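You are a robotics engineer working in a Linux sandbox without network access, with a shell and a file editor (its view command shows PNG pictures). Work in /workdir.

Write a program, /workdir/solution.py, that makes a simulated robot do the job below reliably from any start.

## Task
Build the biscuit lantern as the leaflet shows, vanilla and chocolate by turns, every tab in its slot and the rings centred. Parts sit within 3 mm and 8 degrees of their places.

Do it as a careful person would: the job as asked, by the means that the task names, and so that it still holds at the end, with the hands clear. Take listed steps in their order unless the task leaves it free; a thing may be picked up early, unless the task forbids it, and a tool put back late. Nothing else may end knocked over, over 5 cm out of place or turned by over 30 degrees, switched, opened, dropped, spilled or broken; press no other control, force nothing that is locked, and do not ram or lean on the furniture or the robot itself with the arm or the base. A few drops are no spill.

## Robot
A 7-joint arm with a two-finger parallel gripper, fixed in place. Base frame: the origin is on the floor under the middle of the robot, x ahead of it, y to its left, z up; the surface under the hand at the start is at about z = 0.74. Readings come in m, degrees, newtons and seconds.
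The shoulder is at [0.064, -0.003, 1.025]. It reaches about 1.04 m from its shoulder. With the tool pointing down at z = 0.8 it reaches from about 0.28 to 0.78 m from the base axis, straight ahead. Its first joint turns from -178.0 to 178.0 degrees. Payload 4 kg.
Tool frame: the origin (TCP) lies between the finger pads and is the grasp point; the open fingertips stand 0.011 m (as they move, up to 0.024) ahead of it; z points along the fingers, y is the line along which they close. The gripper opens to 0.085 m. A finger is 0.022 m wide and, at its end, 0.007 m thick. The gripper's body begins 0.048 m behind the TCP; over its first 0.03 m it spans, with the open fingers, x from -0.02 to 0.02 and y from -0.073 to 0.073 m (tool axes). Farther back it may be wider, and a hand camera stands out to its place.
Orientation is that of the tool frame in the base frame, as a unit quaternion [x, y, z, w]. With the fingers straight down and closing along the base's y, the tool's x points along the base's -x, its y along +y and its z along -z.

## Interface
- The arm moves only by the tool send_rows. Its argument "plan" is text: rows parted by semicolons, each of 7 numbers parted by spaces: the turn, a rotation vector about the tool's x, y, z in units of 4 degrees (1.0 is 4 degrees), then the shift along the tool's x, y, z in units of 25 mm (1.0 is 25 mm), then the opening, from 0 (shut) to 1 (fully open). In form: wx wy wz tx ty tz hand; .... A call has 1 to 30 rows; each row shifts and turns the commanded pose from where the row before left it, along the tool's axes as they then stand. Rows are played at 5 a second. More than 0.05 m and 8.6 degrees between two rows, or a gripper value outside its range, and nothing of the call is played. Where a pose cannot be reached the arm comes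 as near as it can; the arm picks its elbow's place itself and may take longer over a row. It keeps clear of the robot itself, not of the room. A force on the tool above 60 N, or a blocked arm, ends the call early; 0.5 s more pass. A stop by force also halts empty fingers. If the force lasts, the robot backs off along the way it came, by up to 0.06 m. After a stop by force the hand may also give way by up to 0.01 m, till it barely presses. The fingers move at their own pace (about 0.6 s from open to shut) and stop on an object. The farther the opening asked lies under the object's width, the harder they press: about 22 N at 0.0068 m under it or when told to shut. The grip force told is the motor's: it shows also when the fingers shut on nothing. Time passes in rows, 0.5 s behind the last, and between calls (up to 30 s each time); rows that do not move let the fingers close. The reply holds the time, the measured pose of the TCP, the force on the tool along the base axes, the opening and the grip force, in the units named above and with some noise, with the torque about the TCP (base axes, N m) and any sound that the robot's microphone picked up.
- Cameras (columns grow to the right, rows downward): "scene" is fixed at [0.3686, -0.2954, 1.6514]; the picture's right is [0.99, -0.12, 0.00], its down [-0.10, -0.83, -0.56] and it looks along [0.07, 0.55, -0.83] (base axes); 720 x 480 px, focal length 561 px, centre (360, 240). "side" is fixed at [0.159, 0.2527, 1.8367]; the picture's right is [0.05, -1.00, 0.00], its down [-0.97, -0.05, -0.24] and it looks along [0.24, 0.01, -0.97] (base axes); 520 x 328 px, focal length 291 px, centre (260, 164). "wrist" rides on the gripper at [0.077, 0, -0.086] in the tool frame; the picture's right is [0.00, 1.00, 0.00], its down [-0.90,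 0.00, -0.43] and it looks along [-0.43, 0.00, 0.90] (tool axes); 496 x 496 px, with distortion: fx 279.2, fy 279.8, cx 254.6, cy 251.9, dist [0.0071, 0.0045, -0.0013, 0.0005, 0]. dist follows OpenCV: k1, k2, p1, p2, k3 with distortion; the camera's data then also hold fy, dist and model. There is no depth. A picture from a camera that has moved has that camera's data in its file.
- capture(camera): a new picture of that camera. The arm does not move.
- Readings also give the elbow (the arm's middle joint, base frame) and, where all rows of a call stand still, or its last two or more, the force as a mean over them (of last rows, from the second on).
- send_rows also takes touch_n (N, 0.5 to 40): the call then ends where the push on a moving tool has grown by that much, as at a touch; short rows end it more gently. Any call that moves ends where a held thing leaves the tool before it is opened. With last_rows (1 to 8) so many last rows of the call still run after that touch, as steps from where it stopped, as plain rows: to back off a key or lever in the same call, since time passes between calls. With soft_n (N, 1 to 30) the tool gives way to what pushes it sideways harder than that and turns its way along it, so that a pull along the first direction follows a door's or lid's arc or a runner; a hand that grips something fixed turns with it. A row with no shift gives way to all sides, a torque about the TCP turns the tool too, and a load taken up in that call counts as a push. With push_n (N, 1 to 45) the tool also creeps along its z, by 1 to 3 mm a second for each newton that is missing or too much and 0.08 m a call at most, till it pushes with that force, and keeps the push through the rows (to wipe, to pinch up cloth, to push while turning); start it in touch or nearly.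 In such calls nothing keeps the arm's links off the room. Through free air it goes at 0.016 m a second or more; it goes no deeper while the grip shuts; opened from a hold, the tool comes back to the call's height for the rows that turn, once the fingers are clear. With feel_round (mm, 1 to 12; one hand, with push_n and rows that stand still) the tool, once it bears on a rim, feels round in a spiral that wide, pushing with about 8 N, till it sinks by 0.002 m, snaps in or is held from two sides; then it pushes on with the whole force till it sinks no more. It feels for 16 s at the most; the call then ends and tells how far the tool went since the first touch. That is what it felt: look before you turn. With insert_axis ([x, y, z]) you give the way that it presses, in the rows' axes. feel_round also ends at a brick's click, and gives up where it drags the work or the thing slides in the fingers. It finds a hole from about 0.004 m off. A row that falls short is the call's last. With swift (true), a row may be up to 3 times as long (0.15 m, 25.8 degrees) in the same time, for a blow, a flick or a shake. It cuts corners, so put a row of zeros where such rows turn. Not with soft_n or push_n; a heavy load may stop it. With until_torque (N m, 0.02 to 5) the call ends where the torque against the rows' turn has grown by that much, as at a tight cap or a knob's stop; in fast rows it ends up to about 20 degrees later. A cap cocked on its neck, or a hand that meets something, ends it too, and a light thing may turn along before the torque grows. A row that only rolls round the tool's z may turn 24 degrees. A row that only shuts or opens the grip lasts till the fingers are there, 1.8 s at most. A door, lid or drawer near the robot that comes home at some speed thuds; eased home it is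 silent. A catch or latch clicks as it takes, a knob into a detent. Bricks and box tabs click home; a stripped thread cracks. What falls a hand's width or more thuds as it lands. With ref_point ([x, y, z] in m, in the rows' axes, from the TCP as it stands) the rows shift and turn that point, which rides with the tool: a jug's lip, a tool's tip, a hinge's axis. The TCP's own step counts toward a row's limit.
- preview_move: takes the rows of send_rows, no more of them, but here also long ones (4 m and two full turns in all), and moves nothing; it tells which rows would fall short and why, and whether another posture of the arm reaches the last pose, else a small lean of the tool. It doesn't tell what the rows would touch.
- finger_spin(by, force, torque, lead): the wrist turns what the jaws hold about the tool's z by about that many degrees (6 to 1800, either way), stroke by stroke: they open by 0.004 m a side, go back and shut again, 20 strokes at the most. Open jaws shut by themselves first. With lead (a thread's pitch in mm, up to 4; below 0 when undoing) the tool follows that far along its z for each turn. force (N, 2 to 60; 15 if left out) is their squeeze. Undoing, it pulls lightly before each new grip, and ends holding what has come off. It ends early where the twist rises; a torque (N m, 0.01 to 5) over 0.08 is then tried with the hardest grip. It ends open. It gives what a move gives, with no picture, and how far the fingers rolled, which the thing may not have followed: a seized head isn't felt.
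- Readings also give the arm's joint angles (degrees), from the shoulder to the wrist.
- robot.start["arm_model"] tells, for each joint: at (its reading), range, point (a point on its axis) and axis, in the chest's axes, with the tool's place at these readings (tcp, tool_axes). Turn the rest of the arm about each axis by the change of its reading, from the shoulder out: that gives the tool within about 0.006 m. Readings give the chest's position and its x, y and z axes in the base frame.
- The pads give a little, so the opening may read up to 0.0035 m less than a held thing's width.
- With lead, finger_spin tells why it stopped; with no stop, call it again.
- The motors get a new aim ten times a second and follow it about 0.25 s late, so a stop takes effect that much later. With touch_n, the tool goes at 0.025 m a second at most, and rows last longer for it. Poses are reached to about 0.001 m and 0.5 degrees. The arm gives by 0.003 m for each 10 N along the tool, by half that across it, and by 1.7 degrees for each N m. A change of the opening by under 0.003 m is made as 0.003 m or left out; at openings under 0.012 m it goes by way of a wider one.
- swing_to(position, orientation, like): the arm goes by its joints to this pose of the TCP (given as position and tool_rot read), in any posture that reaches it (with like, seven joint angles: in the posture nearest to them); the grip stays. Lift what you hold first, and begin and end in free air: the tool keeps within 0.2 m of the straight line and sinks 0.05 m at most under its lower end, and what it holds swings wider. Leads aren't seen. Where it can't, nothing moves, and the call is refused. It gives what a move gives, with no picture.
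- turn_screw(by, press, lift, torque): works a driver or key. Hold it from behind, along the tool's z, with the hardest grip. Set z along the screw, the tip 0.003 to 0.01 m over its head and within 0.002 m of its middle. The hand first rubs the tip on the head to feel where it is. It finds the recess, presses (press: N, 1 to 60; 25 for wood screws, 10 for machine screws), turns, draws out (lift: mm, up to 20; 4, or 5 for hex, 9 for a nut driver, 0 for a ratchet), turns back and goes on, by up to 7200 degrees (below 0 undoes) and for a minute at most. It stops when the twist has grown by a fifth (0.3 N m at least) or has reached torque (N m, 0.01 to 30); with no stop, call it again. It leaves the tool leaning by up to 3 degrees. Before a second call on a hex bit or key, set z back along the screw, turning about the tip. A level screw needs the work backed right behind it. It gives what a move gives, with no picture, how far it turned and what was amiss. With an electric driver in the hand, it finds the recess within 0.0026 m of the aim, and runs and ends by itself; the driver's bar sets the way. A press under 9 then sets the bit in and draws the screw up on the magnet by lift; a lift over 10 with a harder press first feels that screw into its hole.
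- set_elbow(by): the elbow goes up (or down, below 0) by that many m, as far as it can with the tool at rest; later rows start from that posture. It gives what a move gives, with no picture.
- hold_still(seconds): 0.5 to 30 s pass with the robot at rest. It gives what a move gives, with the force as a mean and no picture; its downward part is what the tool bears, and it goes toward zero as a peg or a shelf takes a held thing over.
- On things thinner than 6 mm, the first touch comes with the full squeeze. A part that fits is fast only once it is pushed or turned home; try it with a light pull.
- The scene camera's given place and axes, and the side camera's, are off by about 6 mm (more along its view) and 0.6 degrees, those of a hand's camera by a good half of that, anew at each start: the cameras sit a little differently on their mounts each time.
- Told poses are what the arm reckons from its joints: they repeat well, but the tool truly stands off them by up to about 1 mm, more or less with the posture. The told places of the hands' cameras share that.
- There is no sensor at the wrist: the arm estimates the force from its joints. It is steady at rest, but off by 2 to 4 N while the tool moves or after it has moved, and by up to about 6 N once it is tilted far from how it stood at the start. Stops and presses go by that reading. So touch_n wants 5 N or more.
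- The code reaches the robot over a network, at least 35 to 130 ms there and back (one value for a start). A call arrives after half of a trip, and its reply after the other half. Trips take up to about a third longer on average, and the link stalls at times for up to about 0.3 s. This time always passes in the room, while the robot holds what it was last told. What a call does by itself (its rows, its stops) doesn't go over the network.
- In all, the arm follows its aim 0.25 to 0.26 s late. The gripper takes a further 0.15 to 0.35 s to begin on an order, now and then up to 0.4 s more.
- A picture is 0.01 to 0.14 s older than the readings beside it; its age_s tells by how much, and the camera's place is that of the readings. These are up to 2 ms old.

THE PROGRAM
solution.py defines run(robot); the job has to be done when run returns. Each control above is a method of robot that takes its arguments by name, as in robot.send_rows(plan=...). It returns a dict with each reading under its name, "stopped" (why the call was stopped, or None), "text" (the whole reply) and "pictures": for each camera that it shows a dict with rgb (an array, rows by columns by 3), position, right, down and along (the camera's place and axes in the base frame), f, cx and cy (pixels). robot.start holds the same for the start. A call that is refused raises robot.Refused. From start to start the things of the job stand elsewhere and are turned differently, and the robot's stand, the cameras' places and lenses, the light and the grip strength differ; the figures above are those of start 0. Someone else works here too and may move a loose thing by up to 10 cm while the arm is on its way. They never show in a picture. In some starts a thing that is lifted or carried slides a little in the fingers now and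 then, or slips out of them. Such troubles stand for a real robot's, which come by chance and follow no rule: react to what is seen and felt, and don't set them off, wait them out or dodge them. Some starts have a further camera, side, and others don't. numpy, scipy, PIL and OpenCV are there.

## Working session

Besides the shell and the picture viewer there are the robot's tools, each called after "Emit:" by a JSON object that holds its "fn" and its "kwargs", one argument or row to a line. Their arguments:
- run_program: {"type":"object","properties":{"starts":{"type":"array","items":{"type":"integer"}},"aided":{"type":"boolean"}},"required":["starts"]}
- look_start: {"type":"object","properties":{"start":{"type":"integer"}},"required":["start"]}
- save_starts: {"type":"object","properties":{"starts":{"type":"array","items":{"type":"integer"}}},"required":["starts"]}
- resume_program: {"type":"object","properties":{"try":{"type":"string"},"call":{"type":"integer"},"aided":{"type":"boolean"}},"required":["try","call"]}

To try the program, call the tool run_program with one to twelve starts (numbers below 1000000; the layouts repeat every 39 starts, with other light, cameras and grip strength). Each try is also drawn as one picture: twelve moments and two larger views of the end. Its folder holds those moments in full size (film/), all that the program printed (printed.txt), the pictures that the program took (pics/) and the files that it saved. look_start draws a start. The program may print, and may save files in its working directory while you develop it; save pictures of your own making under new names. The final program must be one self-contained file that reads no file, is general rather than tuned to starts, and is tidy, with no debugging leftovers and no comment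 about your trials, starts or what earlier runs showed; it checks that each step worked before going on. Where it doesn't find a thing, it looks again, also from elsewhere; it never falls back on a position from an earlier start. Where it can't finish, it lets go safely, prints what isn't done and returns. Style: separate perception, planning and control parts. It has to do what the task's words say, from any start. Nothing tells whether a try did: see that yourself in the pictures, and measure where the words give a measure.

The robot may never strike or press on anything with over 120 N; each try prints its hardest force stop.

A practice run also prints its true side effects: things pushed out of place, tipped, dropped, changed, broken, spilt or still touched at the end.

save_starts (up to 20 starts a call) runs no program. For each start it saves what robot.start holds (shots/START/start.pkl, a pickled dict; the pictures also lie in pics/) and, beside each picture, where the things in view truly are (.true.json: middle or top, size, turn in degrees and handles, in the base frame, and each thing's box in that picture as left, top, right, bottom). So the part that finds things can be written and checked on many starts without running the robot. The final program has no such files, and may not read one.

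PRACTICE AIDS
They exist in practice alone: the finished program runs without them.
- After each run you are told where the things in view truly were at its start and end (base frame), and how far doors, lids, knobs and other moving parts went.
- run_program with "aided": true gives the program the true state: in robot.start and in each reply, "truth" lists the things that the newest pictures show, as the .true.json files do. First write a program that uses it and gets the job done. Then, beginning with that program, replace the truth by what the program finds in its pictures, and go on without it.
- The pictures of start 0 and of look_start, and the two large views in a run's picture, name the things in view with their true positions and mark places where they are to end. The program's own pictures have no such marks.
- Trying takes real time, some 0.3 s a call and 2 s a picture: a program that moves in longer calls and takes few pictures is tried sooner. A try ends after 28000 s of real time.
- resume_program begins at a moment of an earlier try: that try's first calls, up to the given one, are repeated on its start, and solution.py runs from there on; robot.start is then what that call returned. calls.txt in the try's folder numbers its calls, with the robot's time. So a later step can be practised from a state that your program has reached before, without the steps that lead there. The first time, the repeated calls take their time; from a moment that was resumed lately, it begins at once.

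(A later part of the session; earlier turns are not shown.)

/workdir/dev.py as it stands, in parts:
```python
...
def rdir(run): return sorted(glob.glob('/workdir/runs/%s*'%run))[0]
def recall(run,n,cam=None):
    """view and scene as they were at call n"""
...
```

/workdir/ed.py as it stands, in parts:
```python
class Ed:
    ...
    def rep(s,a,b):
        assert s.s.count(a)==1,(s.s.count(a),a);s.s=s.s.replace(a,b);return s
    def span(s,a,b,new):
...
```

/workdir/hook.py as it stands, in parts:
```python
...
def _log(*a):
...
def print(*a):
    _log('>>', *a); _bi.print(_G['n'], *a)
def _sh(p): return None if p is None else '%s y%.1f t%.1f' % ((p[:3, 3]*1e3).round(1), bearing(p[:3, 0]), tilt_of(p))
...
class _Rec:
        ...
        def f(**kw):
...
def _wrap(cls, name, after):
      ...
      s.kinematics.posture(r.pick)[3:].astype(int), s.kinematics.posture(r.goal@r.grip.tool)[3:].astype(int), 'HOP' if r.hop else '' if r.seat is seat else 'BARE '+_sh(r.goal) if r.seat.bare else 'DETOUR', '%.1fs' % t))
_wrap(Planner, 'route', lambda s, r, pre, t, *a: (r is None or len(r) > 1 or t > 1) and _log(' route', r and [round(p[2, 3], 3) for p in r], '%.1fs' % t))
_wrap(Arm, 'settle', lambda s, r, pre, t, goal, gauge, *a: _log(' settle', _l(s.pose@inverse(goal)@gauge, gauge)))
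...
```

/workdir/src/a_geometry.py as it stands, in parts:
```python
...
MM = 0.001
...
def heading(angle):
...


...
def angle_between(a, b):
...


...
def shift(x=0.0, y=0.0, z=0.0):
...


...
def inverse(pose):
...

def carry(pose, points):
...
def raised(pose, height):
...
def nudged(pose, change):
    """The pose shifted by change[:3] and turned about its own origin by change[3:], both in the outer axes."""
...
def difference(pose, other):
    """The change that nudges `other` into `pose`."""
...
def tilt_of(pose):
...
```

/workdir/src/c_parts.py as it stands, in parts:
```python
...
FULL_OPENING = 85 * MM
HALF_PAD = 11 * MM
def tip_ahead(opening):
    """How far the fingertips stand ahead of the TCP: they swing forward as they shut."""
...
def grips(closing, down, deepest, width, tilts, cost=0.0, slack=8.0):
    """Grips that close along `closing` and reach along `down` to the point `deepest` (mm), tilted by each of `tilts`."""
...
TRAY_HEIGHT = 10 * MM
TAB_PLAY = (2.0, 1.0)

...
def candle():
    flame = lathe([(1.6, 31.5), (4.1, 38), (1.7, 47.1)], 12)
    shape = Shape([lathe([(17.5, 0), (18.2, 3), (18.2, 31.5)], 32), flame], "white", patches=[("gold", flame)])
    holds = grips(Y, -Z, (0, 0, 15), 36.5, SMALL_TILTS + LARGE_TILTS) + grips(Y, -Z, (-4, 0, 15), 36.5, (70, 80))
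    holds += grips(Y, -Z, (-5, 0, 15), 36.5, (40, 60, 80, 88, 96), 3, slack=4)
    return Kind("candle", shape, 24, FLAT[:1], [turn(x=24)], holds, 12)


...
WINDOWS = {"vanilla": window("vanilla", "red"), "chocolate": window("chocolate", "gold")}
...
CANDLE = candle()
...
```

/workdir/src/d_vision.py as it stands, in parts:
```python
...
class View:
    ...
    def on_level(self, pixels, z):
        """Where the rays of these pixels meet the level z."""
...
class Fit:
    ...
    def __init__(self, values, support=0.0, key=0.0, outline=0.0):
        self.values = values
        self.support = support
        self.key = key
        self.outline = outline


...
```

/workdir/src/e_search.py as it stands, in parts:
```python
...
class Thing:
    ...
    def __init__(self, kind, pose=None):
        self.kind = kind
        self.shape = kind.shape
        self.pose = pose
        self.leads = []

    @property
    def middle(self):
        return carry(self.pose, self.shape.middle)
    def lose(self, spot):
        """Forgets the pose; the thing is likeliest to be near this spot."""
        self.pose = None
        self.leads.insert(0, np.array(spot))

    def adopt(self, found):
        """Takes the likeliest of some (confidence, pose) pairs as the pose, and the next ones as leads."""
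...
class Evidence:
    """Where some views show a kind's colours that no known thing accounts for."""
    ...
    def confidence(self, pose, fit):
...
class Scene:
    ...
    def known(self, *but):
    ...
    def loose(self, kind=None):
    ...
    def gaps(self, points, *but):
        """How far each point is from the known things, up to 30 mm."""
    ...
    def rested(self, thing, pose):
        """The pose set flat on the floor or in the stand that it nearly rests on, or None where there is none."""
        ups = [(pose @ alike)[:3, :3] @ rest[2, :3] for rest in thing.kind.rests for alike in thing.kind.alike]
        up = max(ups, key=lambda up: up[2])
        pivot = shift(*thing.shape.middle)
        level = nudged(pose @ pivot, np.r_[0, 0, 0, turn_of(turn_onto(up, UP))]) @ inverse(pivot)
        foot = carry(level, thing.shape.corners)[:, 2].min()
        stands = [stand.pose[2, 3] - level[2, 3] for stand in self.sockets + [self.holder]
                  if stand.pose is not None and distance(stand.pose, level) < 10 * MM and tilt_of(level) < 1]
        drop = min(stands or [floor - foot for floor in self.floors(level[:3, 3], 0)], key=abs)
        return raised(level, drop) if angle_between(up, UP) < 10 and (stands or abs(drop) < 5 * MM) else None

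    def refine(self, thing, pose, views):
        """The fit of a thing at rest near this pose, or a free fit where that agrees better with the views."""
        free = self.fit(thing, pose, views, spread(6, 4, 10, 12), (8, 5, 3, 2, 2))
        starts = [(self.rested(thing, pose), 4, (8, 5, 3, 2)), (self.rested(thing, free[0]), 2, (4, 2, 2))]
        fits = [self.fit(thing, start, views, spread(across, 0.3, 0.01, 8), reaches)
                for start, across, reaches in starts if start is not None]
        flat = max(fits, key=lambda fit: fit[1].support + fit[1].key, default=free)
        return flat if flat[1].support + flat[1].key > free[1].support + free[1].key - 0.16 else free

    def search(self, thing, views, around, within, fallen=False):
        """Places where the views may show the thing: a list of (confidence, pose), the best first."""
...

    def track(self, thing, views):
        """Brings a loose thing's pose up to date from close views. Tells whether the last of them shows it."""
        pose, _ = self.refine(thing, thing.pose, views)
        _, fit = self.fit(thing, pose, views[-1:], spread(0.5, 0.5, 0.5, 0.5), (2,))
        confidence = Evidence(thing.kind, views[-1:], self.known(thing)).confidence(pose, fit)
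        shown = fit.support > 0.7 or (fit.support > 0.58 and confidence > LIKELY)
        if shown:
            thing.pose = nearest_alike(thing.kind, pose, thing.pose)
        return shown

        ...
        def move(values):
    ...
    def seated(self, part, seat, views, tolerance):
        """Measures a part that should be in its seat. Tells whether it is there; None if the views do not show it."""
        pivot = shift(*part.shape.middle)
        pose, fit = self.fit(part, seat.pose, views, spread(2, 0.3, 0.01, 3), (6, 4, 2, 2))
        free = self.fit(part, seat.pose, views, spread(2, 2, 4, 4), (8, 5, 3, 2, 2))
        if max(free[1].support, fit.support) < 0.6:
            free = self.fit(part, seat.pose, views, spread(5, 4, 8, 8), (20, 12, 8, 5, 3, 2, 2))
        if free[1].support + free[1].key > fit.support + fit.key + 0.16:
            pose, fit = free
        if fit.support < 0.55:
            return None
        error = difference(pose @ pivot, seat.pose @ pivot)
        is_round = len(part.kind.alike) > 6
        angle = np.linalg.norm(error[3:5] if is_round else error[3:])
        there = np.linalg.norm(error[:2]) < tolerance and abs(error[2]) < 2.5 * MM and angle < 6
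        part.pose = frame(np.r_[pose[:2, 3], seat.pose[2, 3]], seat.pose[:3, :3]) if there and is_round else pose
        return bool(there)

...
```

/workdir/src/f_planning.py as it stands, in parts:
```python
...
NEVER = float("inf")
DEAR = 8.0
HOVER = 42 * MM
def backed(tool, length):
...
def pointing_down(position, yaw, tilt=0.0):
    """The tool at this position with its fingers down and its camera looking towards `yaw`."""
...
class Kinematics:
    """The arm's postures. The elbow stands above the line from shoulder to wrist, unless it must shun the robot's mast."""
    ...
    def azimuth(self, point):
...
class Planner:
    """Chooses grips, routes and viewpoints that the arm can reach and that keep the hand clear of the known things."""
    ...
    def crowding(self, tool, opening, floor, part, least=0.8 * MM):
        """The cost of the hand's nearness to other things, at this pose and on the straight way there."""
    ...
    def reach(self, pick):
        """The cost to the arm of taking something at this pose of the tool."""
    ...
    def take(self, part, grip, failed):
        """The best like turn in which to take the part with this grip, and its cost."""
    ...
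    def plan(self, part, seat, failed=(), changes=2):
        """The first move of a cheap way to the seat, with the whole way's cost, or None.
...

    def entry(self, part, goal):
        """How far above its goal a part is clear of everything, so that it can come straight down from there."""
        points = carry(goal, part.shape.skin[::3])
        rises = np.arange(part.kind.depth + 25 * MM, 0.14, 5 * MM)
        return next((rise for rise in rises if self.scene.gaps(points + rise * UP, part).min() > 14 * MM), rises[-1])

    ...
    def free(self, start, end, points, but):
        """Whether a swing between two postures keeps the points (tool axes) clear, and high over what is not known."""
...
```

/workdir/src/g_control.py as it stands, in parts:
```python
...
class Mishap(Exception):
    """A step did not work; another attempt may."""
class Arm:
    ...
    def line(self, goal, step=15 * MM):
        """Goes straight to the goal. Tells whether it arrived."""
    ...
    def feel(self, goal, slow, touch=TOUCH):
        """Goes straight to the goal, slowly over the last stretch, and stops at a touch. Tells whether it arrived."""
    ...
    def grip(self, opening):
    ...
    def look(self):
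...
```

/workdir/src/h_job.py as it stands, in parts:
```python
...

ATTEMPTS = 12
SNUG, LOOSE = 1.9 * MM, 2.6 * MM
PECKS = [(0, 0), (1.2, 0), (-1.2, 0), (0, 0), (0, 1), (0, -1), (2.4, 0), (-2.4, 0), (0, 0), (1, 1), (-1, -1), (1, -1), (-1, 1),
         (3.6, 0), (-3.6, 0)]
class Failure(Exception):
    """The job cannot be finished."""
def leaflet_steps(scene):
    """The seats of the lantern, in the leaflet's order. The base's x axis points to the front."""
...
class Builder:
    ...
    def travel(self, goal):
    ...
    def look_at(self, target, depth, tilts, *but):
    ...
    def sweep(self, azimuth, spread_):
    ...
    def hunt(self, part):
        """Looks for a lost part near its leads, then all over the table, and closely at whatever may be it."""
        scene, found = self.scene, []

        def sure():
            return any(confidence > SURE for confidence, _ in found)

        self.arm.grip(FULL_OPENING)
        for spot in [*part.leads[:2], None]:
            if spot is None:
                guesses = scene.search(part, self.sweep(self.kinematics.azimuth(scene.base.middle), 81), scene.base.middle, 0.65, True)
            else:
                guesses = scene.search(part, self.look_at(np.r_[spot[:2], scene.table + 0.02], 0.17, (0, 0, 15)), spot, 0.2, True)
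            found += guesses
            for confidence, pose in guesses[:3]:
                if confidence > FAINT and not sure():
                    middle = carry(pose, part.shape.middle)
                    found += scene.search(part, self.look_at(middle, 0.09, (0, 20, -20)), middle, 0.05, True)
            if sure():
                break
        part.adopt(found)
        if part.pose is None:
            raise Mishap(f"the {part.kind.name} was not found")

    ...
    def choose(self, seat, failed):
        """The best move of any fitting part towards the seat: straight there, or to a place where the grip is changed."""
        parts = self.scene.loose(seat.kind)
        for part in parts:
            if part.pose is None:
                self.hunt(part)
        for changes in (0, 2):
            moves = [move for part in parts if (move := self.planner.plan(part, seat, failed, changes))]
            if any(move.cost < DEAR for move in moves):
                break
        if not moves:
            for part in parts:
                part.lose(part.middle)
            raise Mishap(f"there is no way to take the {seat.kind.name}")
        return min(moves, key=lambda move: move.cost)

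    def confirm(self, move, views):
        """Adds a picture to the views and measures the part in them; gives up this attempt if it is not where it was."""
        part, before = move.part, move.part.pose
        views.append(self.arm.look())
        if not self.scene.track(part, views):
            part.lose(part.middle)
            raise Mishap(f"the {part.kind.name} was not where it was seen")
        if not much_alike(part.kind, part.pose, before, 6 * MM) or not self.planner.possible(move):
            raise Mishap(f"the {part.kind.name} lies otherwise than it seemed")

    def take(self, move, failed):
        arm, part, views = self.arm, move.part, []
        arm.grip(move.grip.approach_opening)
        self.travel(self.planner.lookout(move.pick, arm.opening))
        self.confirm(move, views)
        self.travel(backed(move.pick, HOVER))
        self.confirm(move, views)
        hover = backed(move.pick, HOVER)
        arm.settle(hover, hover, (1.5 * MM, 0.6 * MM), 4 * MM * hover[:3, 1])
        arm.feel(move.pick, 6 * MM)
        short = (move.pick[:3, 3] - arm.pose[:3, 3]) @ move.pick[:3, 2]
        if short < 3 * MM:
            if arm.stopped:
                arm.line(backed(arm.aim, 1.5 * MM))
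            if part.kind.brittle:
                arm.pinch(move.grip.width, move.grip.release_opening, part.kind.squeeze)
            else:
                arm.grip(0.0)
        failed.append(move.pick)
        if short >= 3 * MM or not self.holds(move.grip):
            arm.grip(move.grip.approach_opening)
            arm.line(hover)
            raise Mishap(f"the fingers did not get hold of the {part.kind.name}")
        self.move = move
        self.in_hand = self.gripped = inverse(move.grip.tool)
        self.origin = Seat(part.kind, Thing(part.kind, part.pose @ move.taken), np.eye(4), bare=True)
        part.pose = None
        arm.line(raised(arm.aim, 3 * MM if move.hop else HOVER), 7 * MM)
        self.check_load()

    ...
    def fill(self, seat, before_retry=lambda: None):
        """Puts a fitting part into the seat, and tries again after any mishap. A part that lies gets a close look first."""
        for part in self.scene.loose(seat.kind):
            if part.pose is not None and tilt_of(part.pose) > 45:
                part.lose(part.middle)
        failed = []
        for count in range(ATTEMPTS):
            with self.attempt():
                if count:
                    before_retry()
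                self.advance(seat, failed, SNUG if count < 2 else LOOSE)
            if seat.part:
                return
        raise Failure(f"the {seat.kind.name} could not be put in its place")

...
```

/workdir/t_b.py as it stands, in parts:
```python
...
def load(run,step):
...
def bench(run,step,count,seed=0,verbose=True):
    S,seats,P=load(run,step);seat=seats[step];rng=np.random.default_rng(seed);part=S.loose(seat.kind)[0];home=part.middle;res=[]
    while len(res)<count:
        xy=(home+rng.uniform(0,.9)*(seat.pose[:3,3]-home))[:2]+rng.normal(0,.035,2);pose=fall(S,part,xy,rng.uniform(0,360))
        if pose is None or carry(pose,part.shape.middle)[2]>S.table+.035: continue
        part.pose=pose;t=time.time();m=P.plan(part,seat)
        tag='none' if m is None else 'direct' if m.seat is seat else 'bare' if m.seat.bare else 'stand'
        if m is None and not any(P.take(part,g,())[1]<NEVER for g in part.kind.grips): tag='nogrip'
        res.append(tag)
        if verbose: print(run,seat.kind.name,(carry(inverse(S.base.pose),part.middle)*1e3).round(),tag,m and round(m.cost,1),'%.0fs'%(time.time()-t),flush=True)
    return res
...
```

View /workdir/v/a.png

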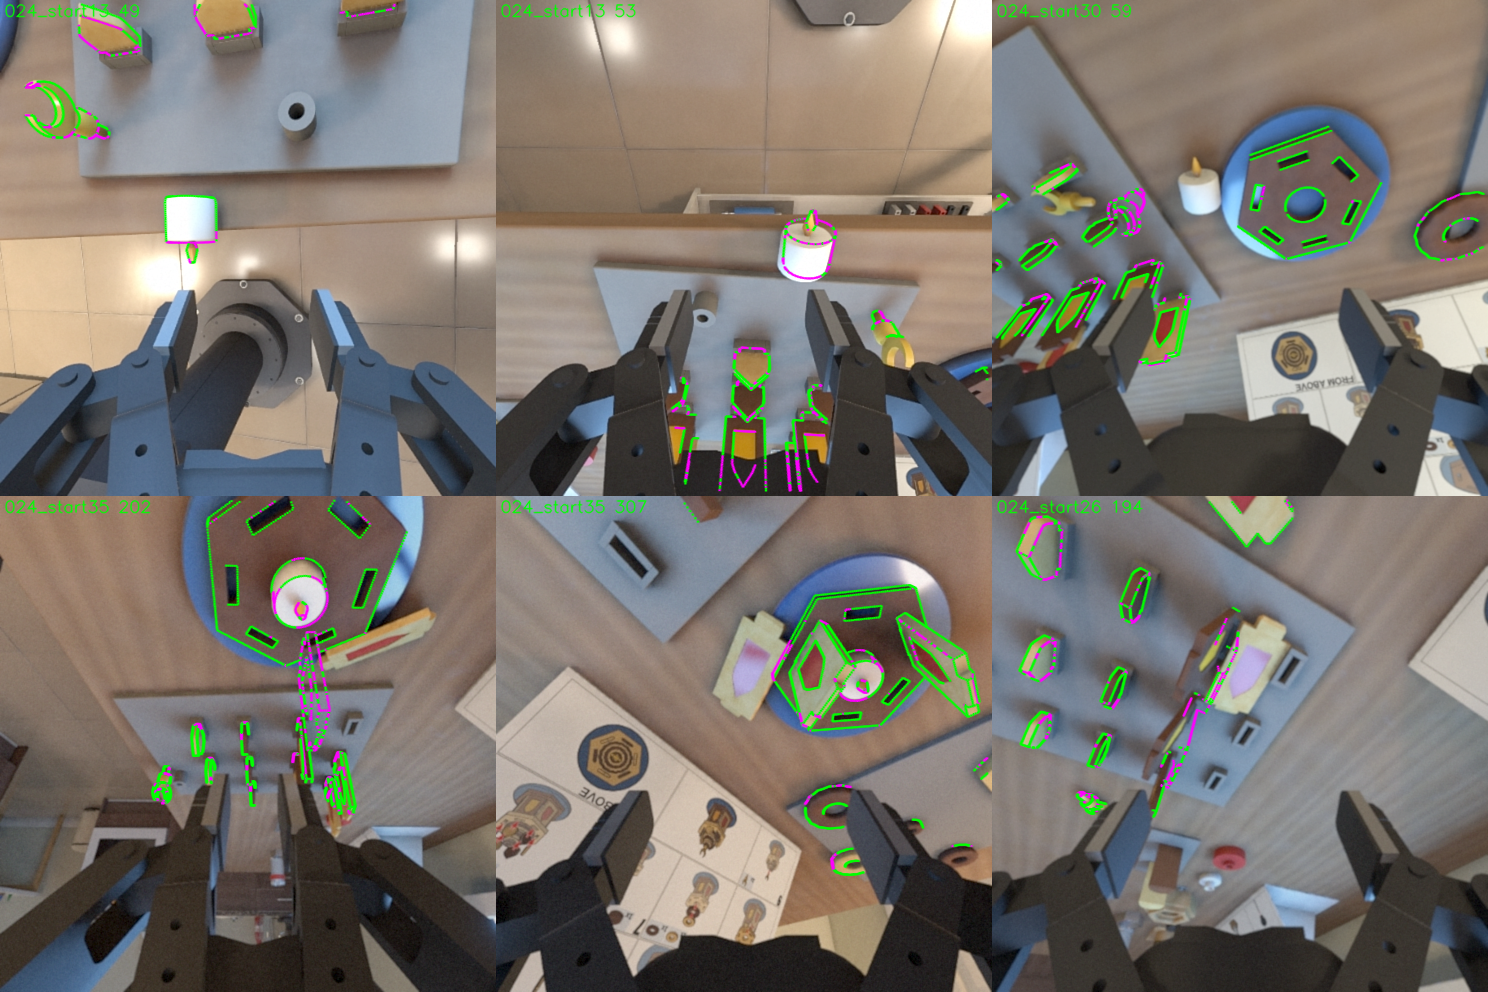

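```bash
cd /workdir && export OMP_NUM_THREADS=1 && cat > /tmp/e.py <<'E'
from ed import Ed
with Ed('src/c_parts.py') as e:
    e.rep('''grips(Y, -Z, (-5, 0, 15), 36.5, (40, 60, 80, 88, 96), 3, slack=4)''','''grips(Y, -Z, (-3, 0, 15), 36.5, (40, 60, 70, 80, 88, 96), 3, slack=4)''')
    e.rep('''TAB_PLAY = ''','''TABLE_EDGE = 210 * MM
TAB_PLAY = ''')
with Ed('src/e_search.py') as e:
    e.rep('''        self.pose = pose
        self.leads = []
''','''        self.pose = pose
        self.last_pose = None
        self.leads = []
        self.searches = 0
''')
    e.rep('''        self.pose = None
        self.leads.insert''','''        self.pose, self.last_pose = None, self.pose
        self.leads.insert''')
    e.rep('''        return flat if flat[1].support + flat[1].key > free[1].support + free[1].key - 0.16 else free
''','''        leaning = angle_between(flat[0][2, :3], free[0][2, :3]) > 4
        return flat if flat[1].merit > free[1].merit - (0.16 if leaning else 0.45) else free
''')
    e.rep('''key=lambda fit: fit[1].support + fit[1].key, default=free)''','''key=lambda fit: fit[1].merit, default=free)''')
    e.rep('''        if free[1].support + free[1].key > fit.support + fit.key + 0.16:''','''        if free[1].merit > fit.merit + 0.16:''')
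    e.rep('''and (stands or abs(drop) < 5 * MM) else None''','''and (stands or -5 * MM < drop < 8 * MM) else None''')
    e.rep('''        confidence = Evidence(thing.kind, views[-1:], self.known(thing)).confidence(pose, fit)
''','''        confidence = Evidence(thing.kind, views[-1:], []).confidence(pose, fit)
''')
    e.rep('''    def track(self, thing, views):''','''    def recall(self, thing, views):
        """Like a search, but only where the thing last was. It finds a thing among others of its own colour, too."""
        if thing.last_pose is None or not views:
            return []
        pose, fit = self.refine(thing, thing.last_pose, views)
        return [(Evidence(thing.kind, views, []).confidence(pose, fit), pose)] if fit.support > 0.65 else []

    def track(self, thing, views):''')
with Ed('src/d_vision.py') as e:
    e.rep('''        self.key = key
''','''        self.key = key
        self.merit = support + key
''')
with Ed('src/f_planning.py') as e:
    e.rep('''    def entry(self, part, goal):''','''    def push(self, part):
        """Two poses of the shut hand between which it pushes a lying part to where it can be taken, or None."""
        scene, lying, middle = self.scene, part.pose, part.middle
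        points, floor = carry(lying, part.shape.skin), self.floor(part, lying)
        least = min(scene.gaps(points, part).min(), 0) - 1.5 * MM
        for length, yaw in itertools.product((0.03, 0.055, 0.08, 0.11), range(0, 360, 15)):
            way = heading(yaw)
            swept = np.vstack([points[::3] + way * gone for gone in np.arange(0.01, length + MM, 0.01)])
            if scene.gaps(swept, part).min() < least or carry(inverse(scene.base.pose), swept)[:, 0].max() > TABLE_EDGE:
                continue
            part.pose = shift(*way * length) @ lying
            freed = any(self.take(part, grip, ())[1] < DEAR / 2 for grip in part.kind.grips)
            part.pose = lying
            rear = min(points[np.abs(np.cross(points - middle, way)[:, 2]) < HALF_PAD], key=lambda point: point @ way)
            tips = middle + way * ((rear - middle) @ way - 17 * MM)
            for tilt, spin in itertools.product((0, 20, -20), (90, -90, 0, 180)) if freed else ():
                tips[2] = max(rear[2] - 4 * MM, floor + 1.5 * MM) + HALF_PAD * np.sin(np.radians(abs(tilt)))
                start = backed(pointing_down(tips, yaw + spin, tilt), tip_ahead(0))
                poses = [shift(*way * gone) @ start for gone in np.linspace(0, length + 10 * MM, 5)]
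                if all(self.reach(pose) + self.crowding(pose, 0.0, floor, part) < NEVER for pose in poses):
                    return poses[0], poses[-1]
        return None

    def entry(self, part, goal):''')
with Ed('src/h_job.py') as e:
    e.rep('''ATTEMPTS = 12
''','''ATTEMPTS = 12
SEARCHES = 5
''')
    e.span('''        self.arm.grip(FULL_OPENING)
        for spot in [*part.leads''','''            found += guesses''','''        part.searches += 1
        if part.searches > SEARCHES:
            raise Failure(f"the {part.kind.name} is out of sight or out of reach")
        self.arm.grip(FULL_OPENING)
        for spot in [*part.leads[:2], None]:
            if spot is None:
                views = self.sweep(self.kinematics.azimuth(scene.base.middle), 81)
                guesses = scene.search(part, views, scene.base.middle, 0.65, True)
            else:
                views = self.look_at(np.r_[spot[:2], np.clip(spot[2] - 0.05, scene.table + 0.02, scene.table + 0.1)], 0.17, (0, 0, 15))
                guesses = scene.search(part, views, spot, 0.2, True)
                found += scene.recall(part, views)
''')
    e.rep('''        if not moves:
            for part in parts:
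                part.lose(part.middle)
            raise Mishap(f"there is no way to take the {seat.kind.name}")
        return min(moves, key=lambda move: move.cost)
''','''        if not moves:
            for part in parts:
                self.push_free(part)
            raise Mishap(f"there was no room to take the {seat.kind.name}")
        return min(moves, key=lambda move: move.cost)

    def push_free(self, part):
        """Pushes a part that cannot be taken as it lies into the open, if there is a way. Either way it gets a new look."""
        poses = None if part.kind is CANDLE else self.planner.push(part)
        if poses:
            start, end = poses
            self.arm.grip(0.0)
            self.travel(backed(start, HOVER))
            if self.arm.feel(start, 6 * MM):
                self.arm.feel(end, 0.0)
                part.pose = self.arm.pose @ inverse(start) @ part.pose
                self.arm.line(nudged(self.arm.aim, 0.1 * difference(start, end)))
            self.arm.line(backed(self.arm.aim, HOVER))
        part.lose(part.middle)
''')
    e.rep('''        part.pose = None
        arm.line(raised(arm.aim, 3 * MM''','''        part.pose, part.searches = None, 0
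        arm.line(raised(arm.aim, 3 * MM''')
    e.rep('''            if part.pose is not None and tilt_of(part.pose) > 45:
                part.lose(part.middle)
''','''            part.searches = 0
            if part.pose is not None and tilt_of(part.pose) > 45:
                part.lose(part.middle)
''')
with Ed('hook.py') as e:
    e.rep("_wrap(Planner, 'route'","_wrap(Planner, 'push', lambda s, r, pre, t, *a: _log('PUSH', r and [_sh(p) for p in r], '%.1fs' % t))\n_wrap(Scene, 'recall', lambda s, r, pre, t, *a: r and _log(' recall', round(r[0][0], 2), _sh(r[0][1])))\n_wrap(Planner, 'route'")
with Ed('t_b.py') as e:
    e.rep("tag='nogrip'","tag='nogrip'\n        if m is None: tag+=' push %s'%((r:=P.push(part)) and (difference(r[1],r[0])[:2]*1e3).round())")
E
python3 - < /tmp/e.py; cat > /tmp/e2.py <<'E'
from t_b import *
from dev import _sh
import re
for run,n,kind in (('024_start35',307,WINDOWS['vanilla']),('024_start30',59,CANDLE),('024_start26',194,WINDOWS['vanilla']),('024_start31',433,WINDOWS['chocolate'])):
    ns=[int(f[-8:-4]) for f in glob.glob(rdir(run)+'/v*.pkl')];ns=sorted(k for k in ns if k<=n)[-3:]
    V=[recall(run,k) for k in ns];S=V[-1][1];views=[v for v,_ in V]
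    s0=pickle.load(open('shots/%d/start.pkl'%(int(run[9:])%39),'rb'));P=Planner(S,Kinematics(s0),np.array([.077,0,-.086]))
    seats=leaflet_steps(S);seat=[s for s in seats if s.kind is kind][-1]
    for part in S.loose(kind):
        if part.pose is None:
            c=views[0].on_level([views[0].centre],S.table)[0];part.adopt(S.search(part,views,c,.2,True));print(run,_sh(part.pose))
            if part.pose is None: continue
            t=time.time();m=P.plan(part,seat);print('  plan',m and m.cost,time.time()-t)
            if not m: r=P.push(part);print('  push',r and [_sh(p) for p in r],time.time()-t)
E
(timeout 560 python3 - < /tmp/e2.py > o1.txt 2>&1 &  timeout 300 python3 t_b.py 8 021_start28:3 021_start12:2 021_start28:6 021_start12:15 2>&1 | grep -v "bare\|stand\|direct" > o2.txt; wait); cat o1.txt o2.txt
```

```text
024_start35 [413.1 383.3 754.5] y165.9 t89.8
  plan None 0.3375973701477051
  push None 1.2501428127288818
024_start30 [438.6   4.1 757.9] y160.7 t90.0
  plan 11.552292808691284 5.523531675338745
024_start26 [505.  321.1 759.3] y-137.9 t89.3
  plan None 0.5022969245910645
  push ['[576.9 246.7 777. ] y45.0 t180.0', '[513.2 310.4 777. ] y45.0 t180.0'] 2.1134743690490723
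024_start31 [560.7 402.1 773.6] y48.0 t90.0
  plan None 0.17664384841918945
  push ['[641.3 338.1 785.6] y-120.0 t160.0', '[585.  370.6 785.6] y-120.0 t160.0'] 0.6622331142425537
021_start28 vanilla window [-103.  317.   -3.] nogrip push None None 1s
021_start28 vanilla window [-110.  114.  -15.] nogrip push None None 1s
021_start28 vanilla window [-89. 248.   1.] nogrip push None None 3s
021_start12 vanilla window [-96. 264.  -2.] nogrip push None None 1s
021_start28 chocolate window [ 20.  96. -13.] nogrip push None None 1s
021_start28 chocolate window [-54. 112. -16.] nogrip push None None 1s
021_start12 chocolate leaf [ -5. 128. -20.] nogrip push [85. 85.] None 7s
```

```bash
cd /workdir && ls && wc -l src/*.py && cat mk.sh && cat sm.sh
```

```text
__pycache__
bases.pkl
cal0.pkl
cal8.pkl
dev.py
ed.py
exp1.py
exp2.py
exp3.py
exp4.py
exp5.py
exp6.py
exp7.py
exp8.py
hook.py
kin.py
layouts.json
lib0.py
mk.sh
mont.py
o1.txt
o2.txt
pf.py
pics
rect.pkl
runs
shots
sm.sh
solution.py
src
src_bak_018
src_bak_023
start0
sv.py
sv11.pkl
sv26.pkl
sv28.pkl
sv29.pkl
sv34.pkl
sv4.pkl
t_a.py
t_b.py
t_cal.py
t_col.py
t_d.py
t_f.py
t_h.py
t_h2.py
t_l.py
t_m.py
t_m2.py
t_p.py
t_r.py
t_ring.py
t_s.py
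t_sh2.py
t_sh3.py
t_shapes.py
t_tr.py
truth.py
v
   107 src/a_geometry.py
   165 src/b_solids.py
   218 src/c_parts.py
   243 src/d_vision.py
   437 src/e_search.py
   413 src/f_planning.py
   130 src/g_control.py
   466 src/h_job.py
  2179 total
#!/bin/bash
# ./mk.sh            dev build;  ./mk.sh final;  ./mk.sh 012_start0/state0100.pkl;  DROP="dict(leaf=.3)" ./mk.sh
cd /workdir; cat src/*.py > solution.py
if [ "$1" != final ]; then echo "RESUME = '$1'; DROP = ${DROP:-None}" >> solution.py; cat hook.py >> solution.py; fi
python3 -m py_compile solution.py
#!/bin/bash
# short story of a run
for d in "$@"; do for f in runs/$d*/log.txt; do echo "== $f"; grep -E ">>|BARE|DETOUR|HOP|END|thud|crack|Traceback|Error" $f | cut -c1-170 | uniq -f2 -c | sed 's/^ *//' ; done; done
```

```bash
cd /workdir && ls src && cat src/a*.py src/b*.py
```

```text
a_geometry.py
b_solids.py
c_parts.py
d_vision.py
e_search.py
f_planning.py
g_control.py
h_job.py
"""Builds the biscuit lantern: candle, windows, roof, rings, leaves and finial, in the leaflet's order.

Parts of this file: geometry, shapes, perception, planning, control, and the job itself.
Lengths are in metres and angles in degrees unless said otherwise; poses are 4 x 4 matrices.
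"""
import contextlib
import functools
import itertools

import cv2
import numpy as np
from scipy.spatial import ConvexHull
from scipy.spatial.transform import Rotation

# ======================================================================================================================
# Geometry
# ======================================================================================================================

MM = 0.001
UP = np.array([0.0, 0.0, 1.0])


def unit(v):
    v = np.asarray(v, float)
    return v / np.maximum(np.linalg.norm(v, axis=-1, keepdims=True), 1e-12)


def wrap(angle, period=360.0):
    return (angle + period / 2) % period - period / 2


def heading(angle):
    return np.array([np.cos(np.radians(angle)), np.sin(np.radians(angle)), 0.0])


def bearing(v):
    return float(np.degrees(np.arctan2(v[1], v[0])))


def angle_between(a, b):
    return float(np.degrees(np.arccos(np.clip(unit(a) @ unit(b), -1, 1))))


def frame(position=(0, 0, 0), axes=None):
    pose = np.eye(4)
    pose[:3, 3] = position
    if axes is not None:
        pose[:3, :3] = axes
    return pose


def shift(x=0.0, y=0.0, z=0.0):
    return frame((x, y, z))


def turn(x=0.0, y=0.0, z=0.0):
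    """The pose that turns by the rotation vector (x, y, z)."""
    return frame(axes=cv2.Rodrigues(np.radians([float(x), float(y), float(z)]))[0])


def turn_of(pose):
    return Rotation.from_matrix(pose[:3, :3]).as_rotvec(degrees=True)


def inverse(pose):
    return frame(-pose[:3, :3].T @ pose[:3, 3], pose[:3, :3].T)


def carry(pose, points):
    return np.asarray(points, float) @ pose[:3, :3].T + pose[:3, 3]


def raised(pose, height):
    return shift(z=height) @ pose


def nudged(pose, change):
    """The pose shifted by change[:3] and turned about its own origin by change[3:], both in the outer axes."""
    return frame(pose[:3, 3] + change[:3], turn(*change[3:6])[:3, :3] @ pose[:3, :3])


def difference(pose, other):
    """The change that nudges `other` into `pose`."""
    return np.r_[pose[:3, 3] - other[:3, 3], turn_of(frame(axes=pose[:3, :3] @ other[:3, :3].T))]


def distance(pose, other):
    return float(np.linalg.norm(pose[:3, 3] - other[:3, 3]))


def tilt_of(pose):
    return angle_between(pose[:3, 2], UP)


def turn_onto(a, b):
    """The shortest turn that takes direction a to direction b."""
    axis = np.cross(a, b)
    if np.linalg.norm(axis) < 1e-9:
        axis = np.cross(a, [0.6, 0.8, 0.0] if abs(a[2]) > 0.5 else UP)
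    return turn(*(unit(axis) * angle_between(a, b)))


def levelled(pose):
    """The same pose with its z axis set upright."""
    return frame(pose[:3, 3], turn_onto(pose[:3, 2], UP)[:3, :3] @ pose[:3, :3])


# ======================================================================================================================
# Shapes
# ======================================================================================================================

class Solid:
    """A lump with flat faces. A face is a list of loops: its outline, anticlockwise from outside, then its holes."""

    def __init__(self, faces):
        self.faces = [[np.asarray(loop, float) for loop in face] for face in faces]
        self.corners = np.unique(np.vstack([face[0] for face in self.faces]).round(7), axis=0)
        self.planes = np.unique(ConvexHull(self.corners).equations.round(5), axis=0)

    def moved(self, pose):
        return Solid([[carry(pose, loop) for loop in face] for face in self.faces])

    def gap(self, points):
        """How far points lie outside the solid's hull, at least."""
        return (points @ self.planes[:, :3].T + self.planes[:, 3]).max(-1)

    def hides(self, eye, points):
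        """Whether the solid's hull stands between the eye and each point."""
        normals, offsets = self.planes[:, :3], self.planes[:, 3]
        slope = (points - eye) @ normals.T
        cut = -(normals @ eye + offsets) / np.where(np.abs(slope) < 1e-12, 1e-12, slope)
        enter = np.where(slope < 0, cut, 0).max(1)
        leave = np.where(slope >= 0, cut, 1).min(1)
        return enter < np.minimum(leave, 0.995)

    def marks(self, spacing):
        """Rows of: a point on an edge, its direction, the normals left and right of it, and whether it rims a hole."""
        edges = {}
        for face in self.faces:
            normal = unit(np.cross(face[0], np.roll(face[0], -1, 0)).sum(0))
            for loop in face:
                for a, b in zip(loop, np.roll(loop, -1, 0)):
                    key = tuple(sorted((tuple(a.round(6) + 0.0), tuple(b.round(6) + 0.0))))
                    edges.setdefault(key, []).append((a, b, normal, loop is not face[0]))
        marks = []
        for sides in edges.values():
            if len(sides) == 2 and sides[0][2] @ sides[1][2] < 0.9995:
                (a, b, left, hole), (_, _, right, _) = sides
                count = int(np.linalg.norm(b - a) / spacing + 0.8)
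                marks += [np.r_[a + (b - a) * (k + 0.5) / count, unit(b - a), left, right, hole] for k in range(count)]
        return np.array(marks)

    def skin(self, spacing):
        """Points spread over the faces."""
        points = [self.corners]
        for face in self.faces:
            origin = face[0][0]
            normal = unit(np.cross(face[0], np.roll(face[0], -1, 0)).sum(0))
            first = unit(face[0][1] - origin)
            axes = np.array([first, np.cross(normal, first)])
            loops = [((loop - origin) @ axes.T / MM).astype(np.float32) for loop in face]
            low, high = loops[0].min(0), loops[0].max(0)
            counts = np.ceil((high - low) * MM / spacing).astype(int)
            for cell in np.ndindex(*counts):
                spot = low + (high - low) * (np.array(cell) + 0.5) / counts
                inside = [cv2.pointPolygonTest(loop, spot.tolist(), False) > 0 for loop in loops]
                if inside[0] and not any(inside[1:]):
                    points.append([origin + spot * MM @ axes])
        return np.vstack(points)


def walls(lower, upper):
    n = len(lower)
    return [[[lower[i], lower[(i + 1) % n], upper[(i + 1) % n], upper[i]]] for i in range(n)]


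def at_height(outline, z):
    return np.c_[outline, np.full(len(outline), z)]


def circle(radius, count=32, start=0.0):
    angles = np.radians(start) + np.arange(count) * 2 * np.pi / count
    return np.c_[radius * np.cos(angles), radius * np.sin(angles)]


def rectangle(x0, x1, y0, y1):
    return np.array([[x0, y0], [x1, y0], [x1, y1], [x0, y1]], float)


def mirrored(half):
    """A symmetric outline from its right half, given from the foot up."""
    half = np.asarray(half, float)
    return np.vstack([half, (half[half[:, 0] > 0] * [-1, 1])[::-1]])


def loft(levels):
    """A solid through (anticlockwise outline, height) pairs in mm, from the foot up."""
    loops = [at_height(outline, z) * MM for outline, z in levels]
    faces = [[loops[0][::-1]], [loops[-1]]]
    for lower, upper in zip(loops, loops[1:]):
        faces += walls(lower, upper)
    return Solid(faces)


def prism(outline, z0, z1, holes=()):
    """An upright prism, in mm. Of its holes only the rims count as edges."""
    lower, upper = at_height(outline, z0) * MM, at_height(outline, z1) * MM
    faces = [[upper], [lower[::-1]]] + walls(lower, upper)
    for hole in holes:
        top, bottom = at_height(hole[::-1], z1) * MM, at_height(hole[::-1], z0) * MM
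        faces[0].append(top)
        faces[1].append(bottom[::-1])
        faces += walls(top - 0.1 * MM * UP, top) + walls(bottom, bottom + 0.1 * MM * UP)
    return Solid(faces)


def box(x0, x1, y0, y1, z0, z1):
    return prism(rectangle(x0, x1, y0, y1), z0, z1)


def lathe(profile, count=24):
    """A round solid from (radius, height) pairs in mm."""
    return loft([(circle(radius, count), z) for radius, z in profile])


def slab(outline, thickness, holes=()):
    """An upright plate, in mm: the outline lies in x and z, the thickness along y."""
    return prism(outline, -thickness / 2, thickness / 2, holes).moved(turn(x=90))


class Shape:
    """A few solids that make one thing, its colour, and whether its edges are crisp or rounded.

    A patch is a pair of another colour and the solid within which the thing has it.
    """

    def __init__(self, solids, colour=None, spacing=1.5 * MM, crisp=True, patches=()):
        self.solids = solids
        self.colour = colour
        self.patches = list(patches)
        self.spacing = spacing
        self.crisp = crisp
        self.corners = np.vstack([solid.corners for solid in solids])
        self.middle = (self.corners.min(0) + self.corners.max(0)) / 2
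        self.radius = np.linalg.norm(self.corners - self.middle, axis=1).max()

    def marks(self):
        """For each solid, the marks of those edges that no other solid covers."""
        found = []
        for solid in self.solids:
            marks = solid.marks(self.spacing)
            for other in self.solids:
                marks = marks[(other is solid) | (other.gap(marks[:, :3]) > 0.05 * MM)]
            found.append(marks)
        return found

    def skin(self):
        return np.vstack([solid.skin(3 * self.spacing) for solid in self.solids] + [m[::2, :3] for m in self.marks])

    def gap(self, points):
        return np.min([solid.gap(points) for solid in self.solids], 0)

    def hides(self, eye, points, but=None):
        hidden = np.zeros(len(points), bool)
        for solid in self.solids:
            if solid is not but:
                hidden |= solid.hides(eye, points)
        return hidden
```

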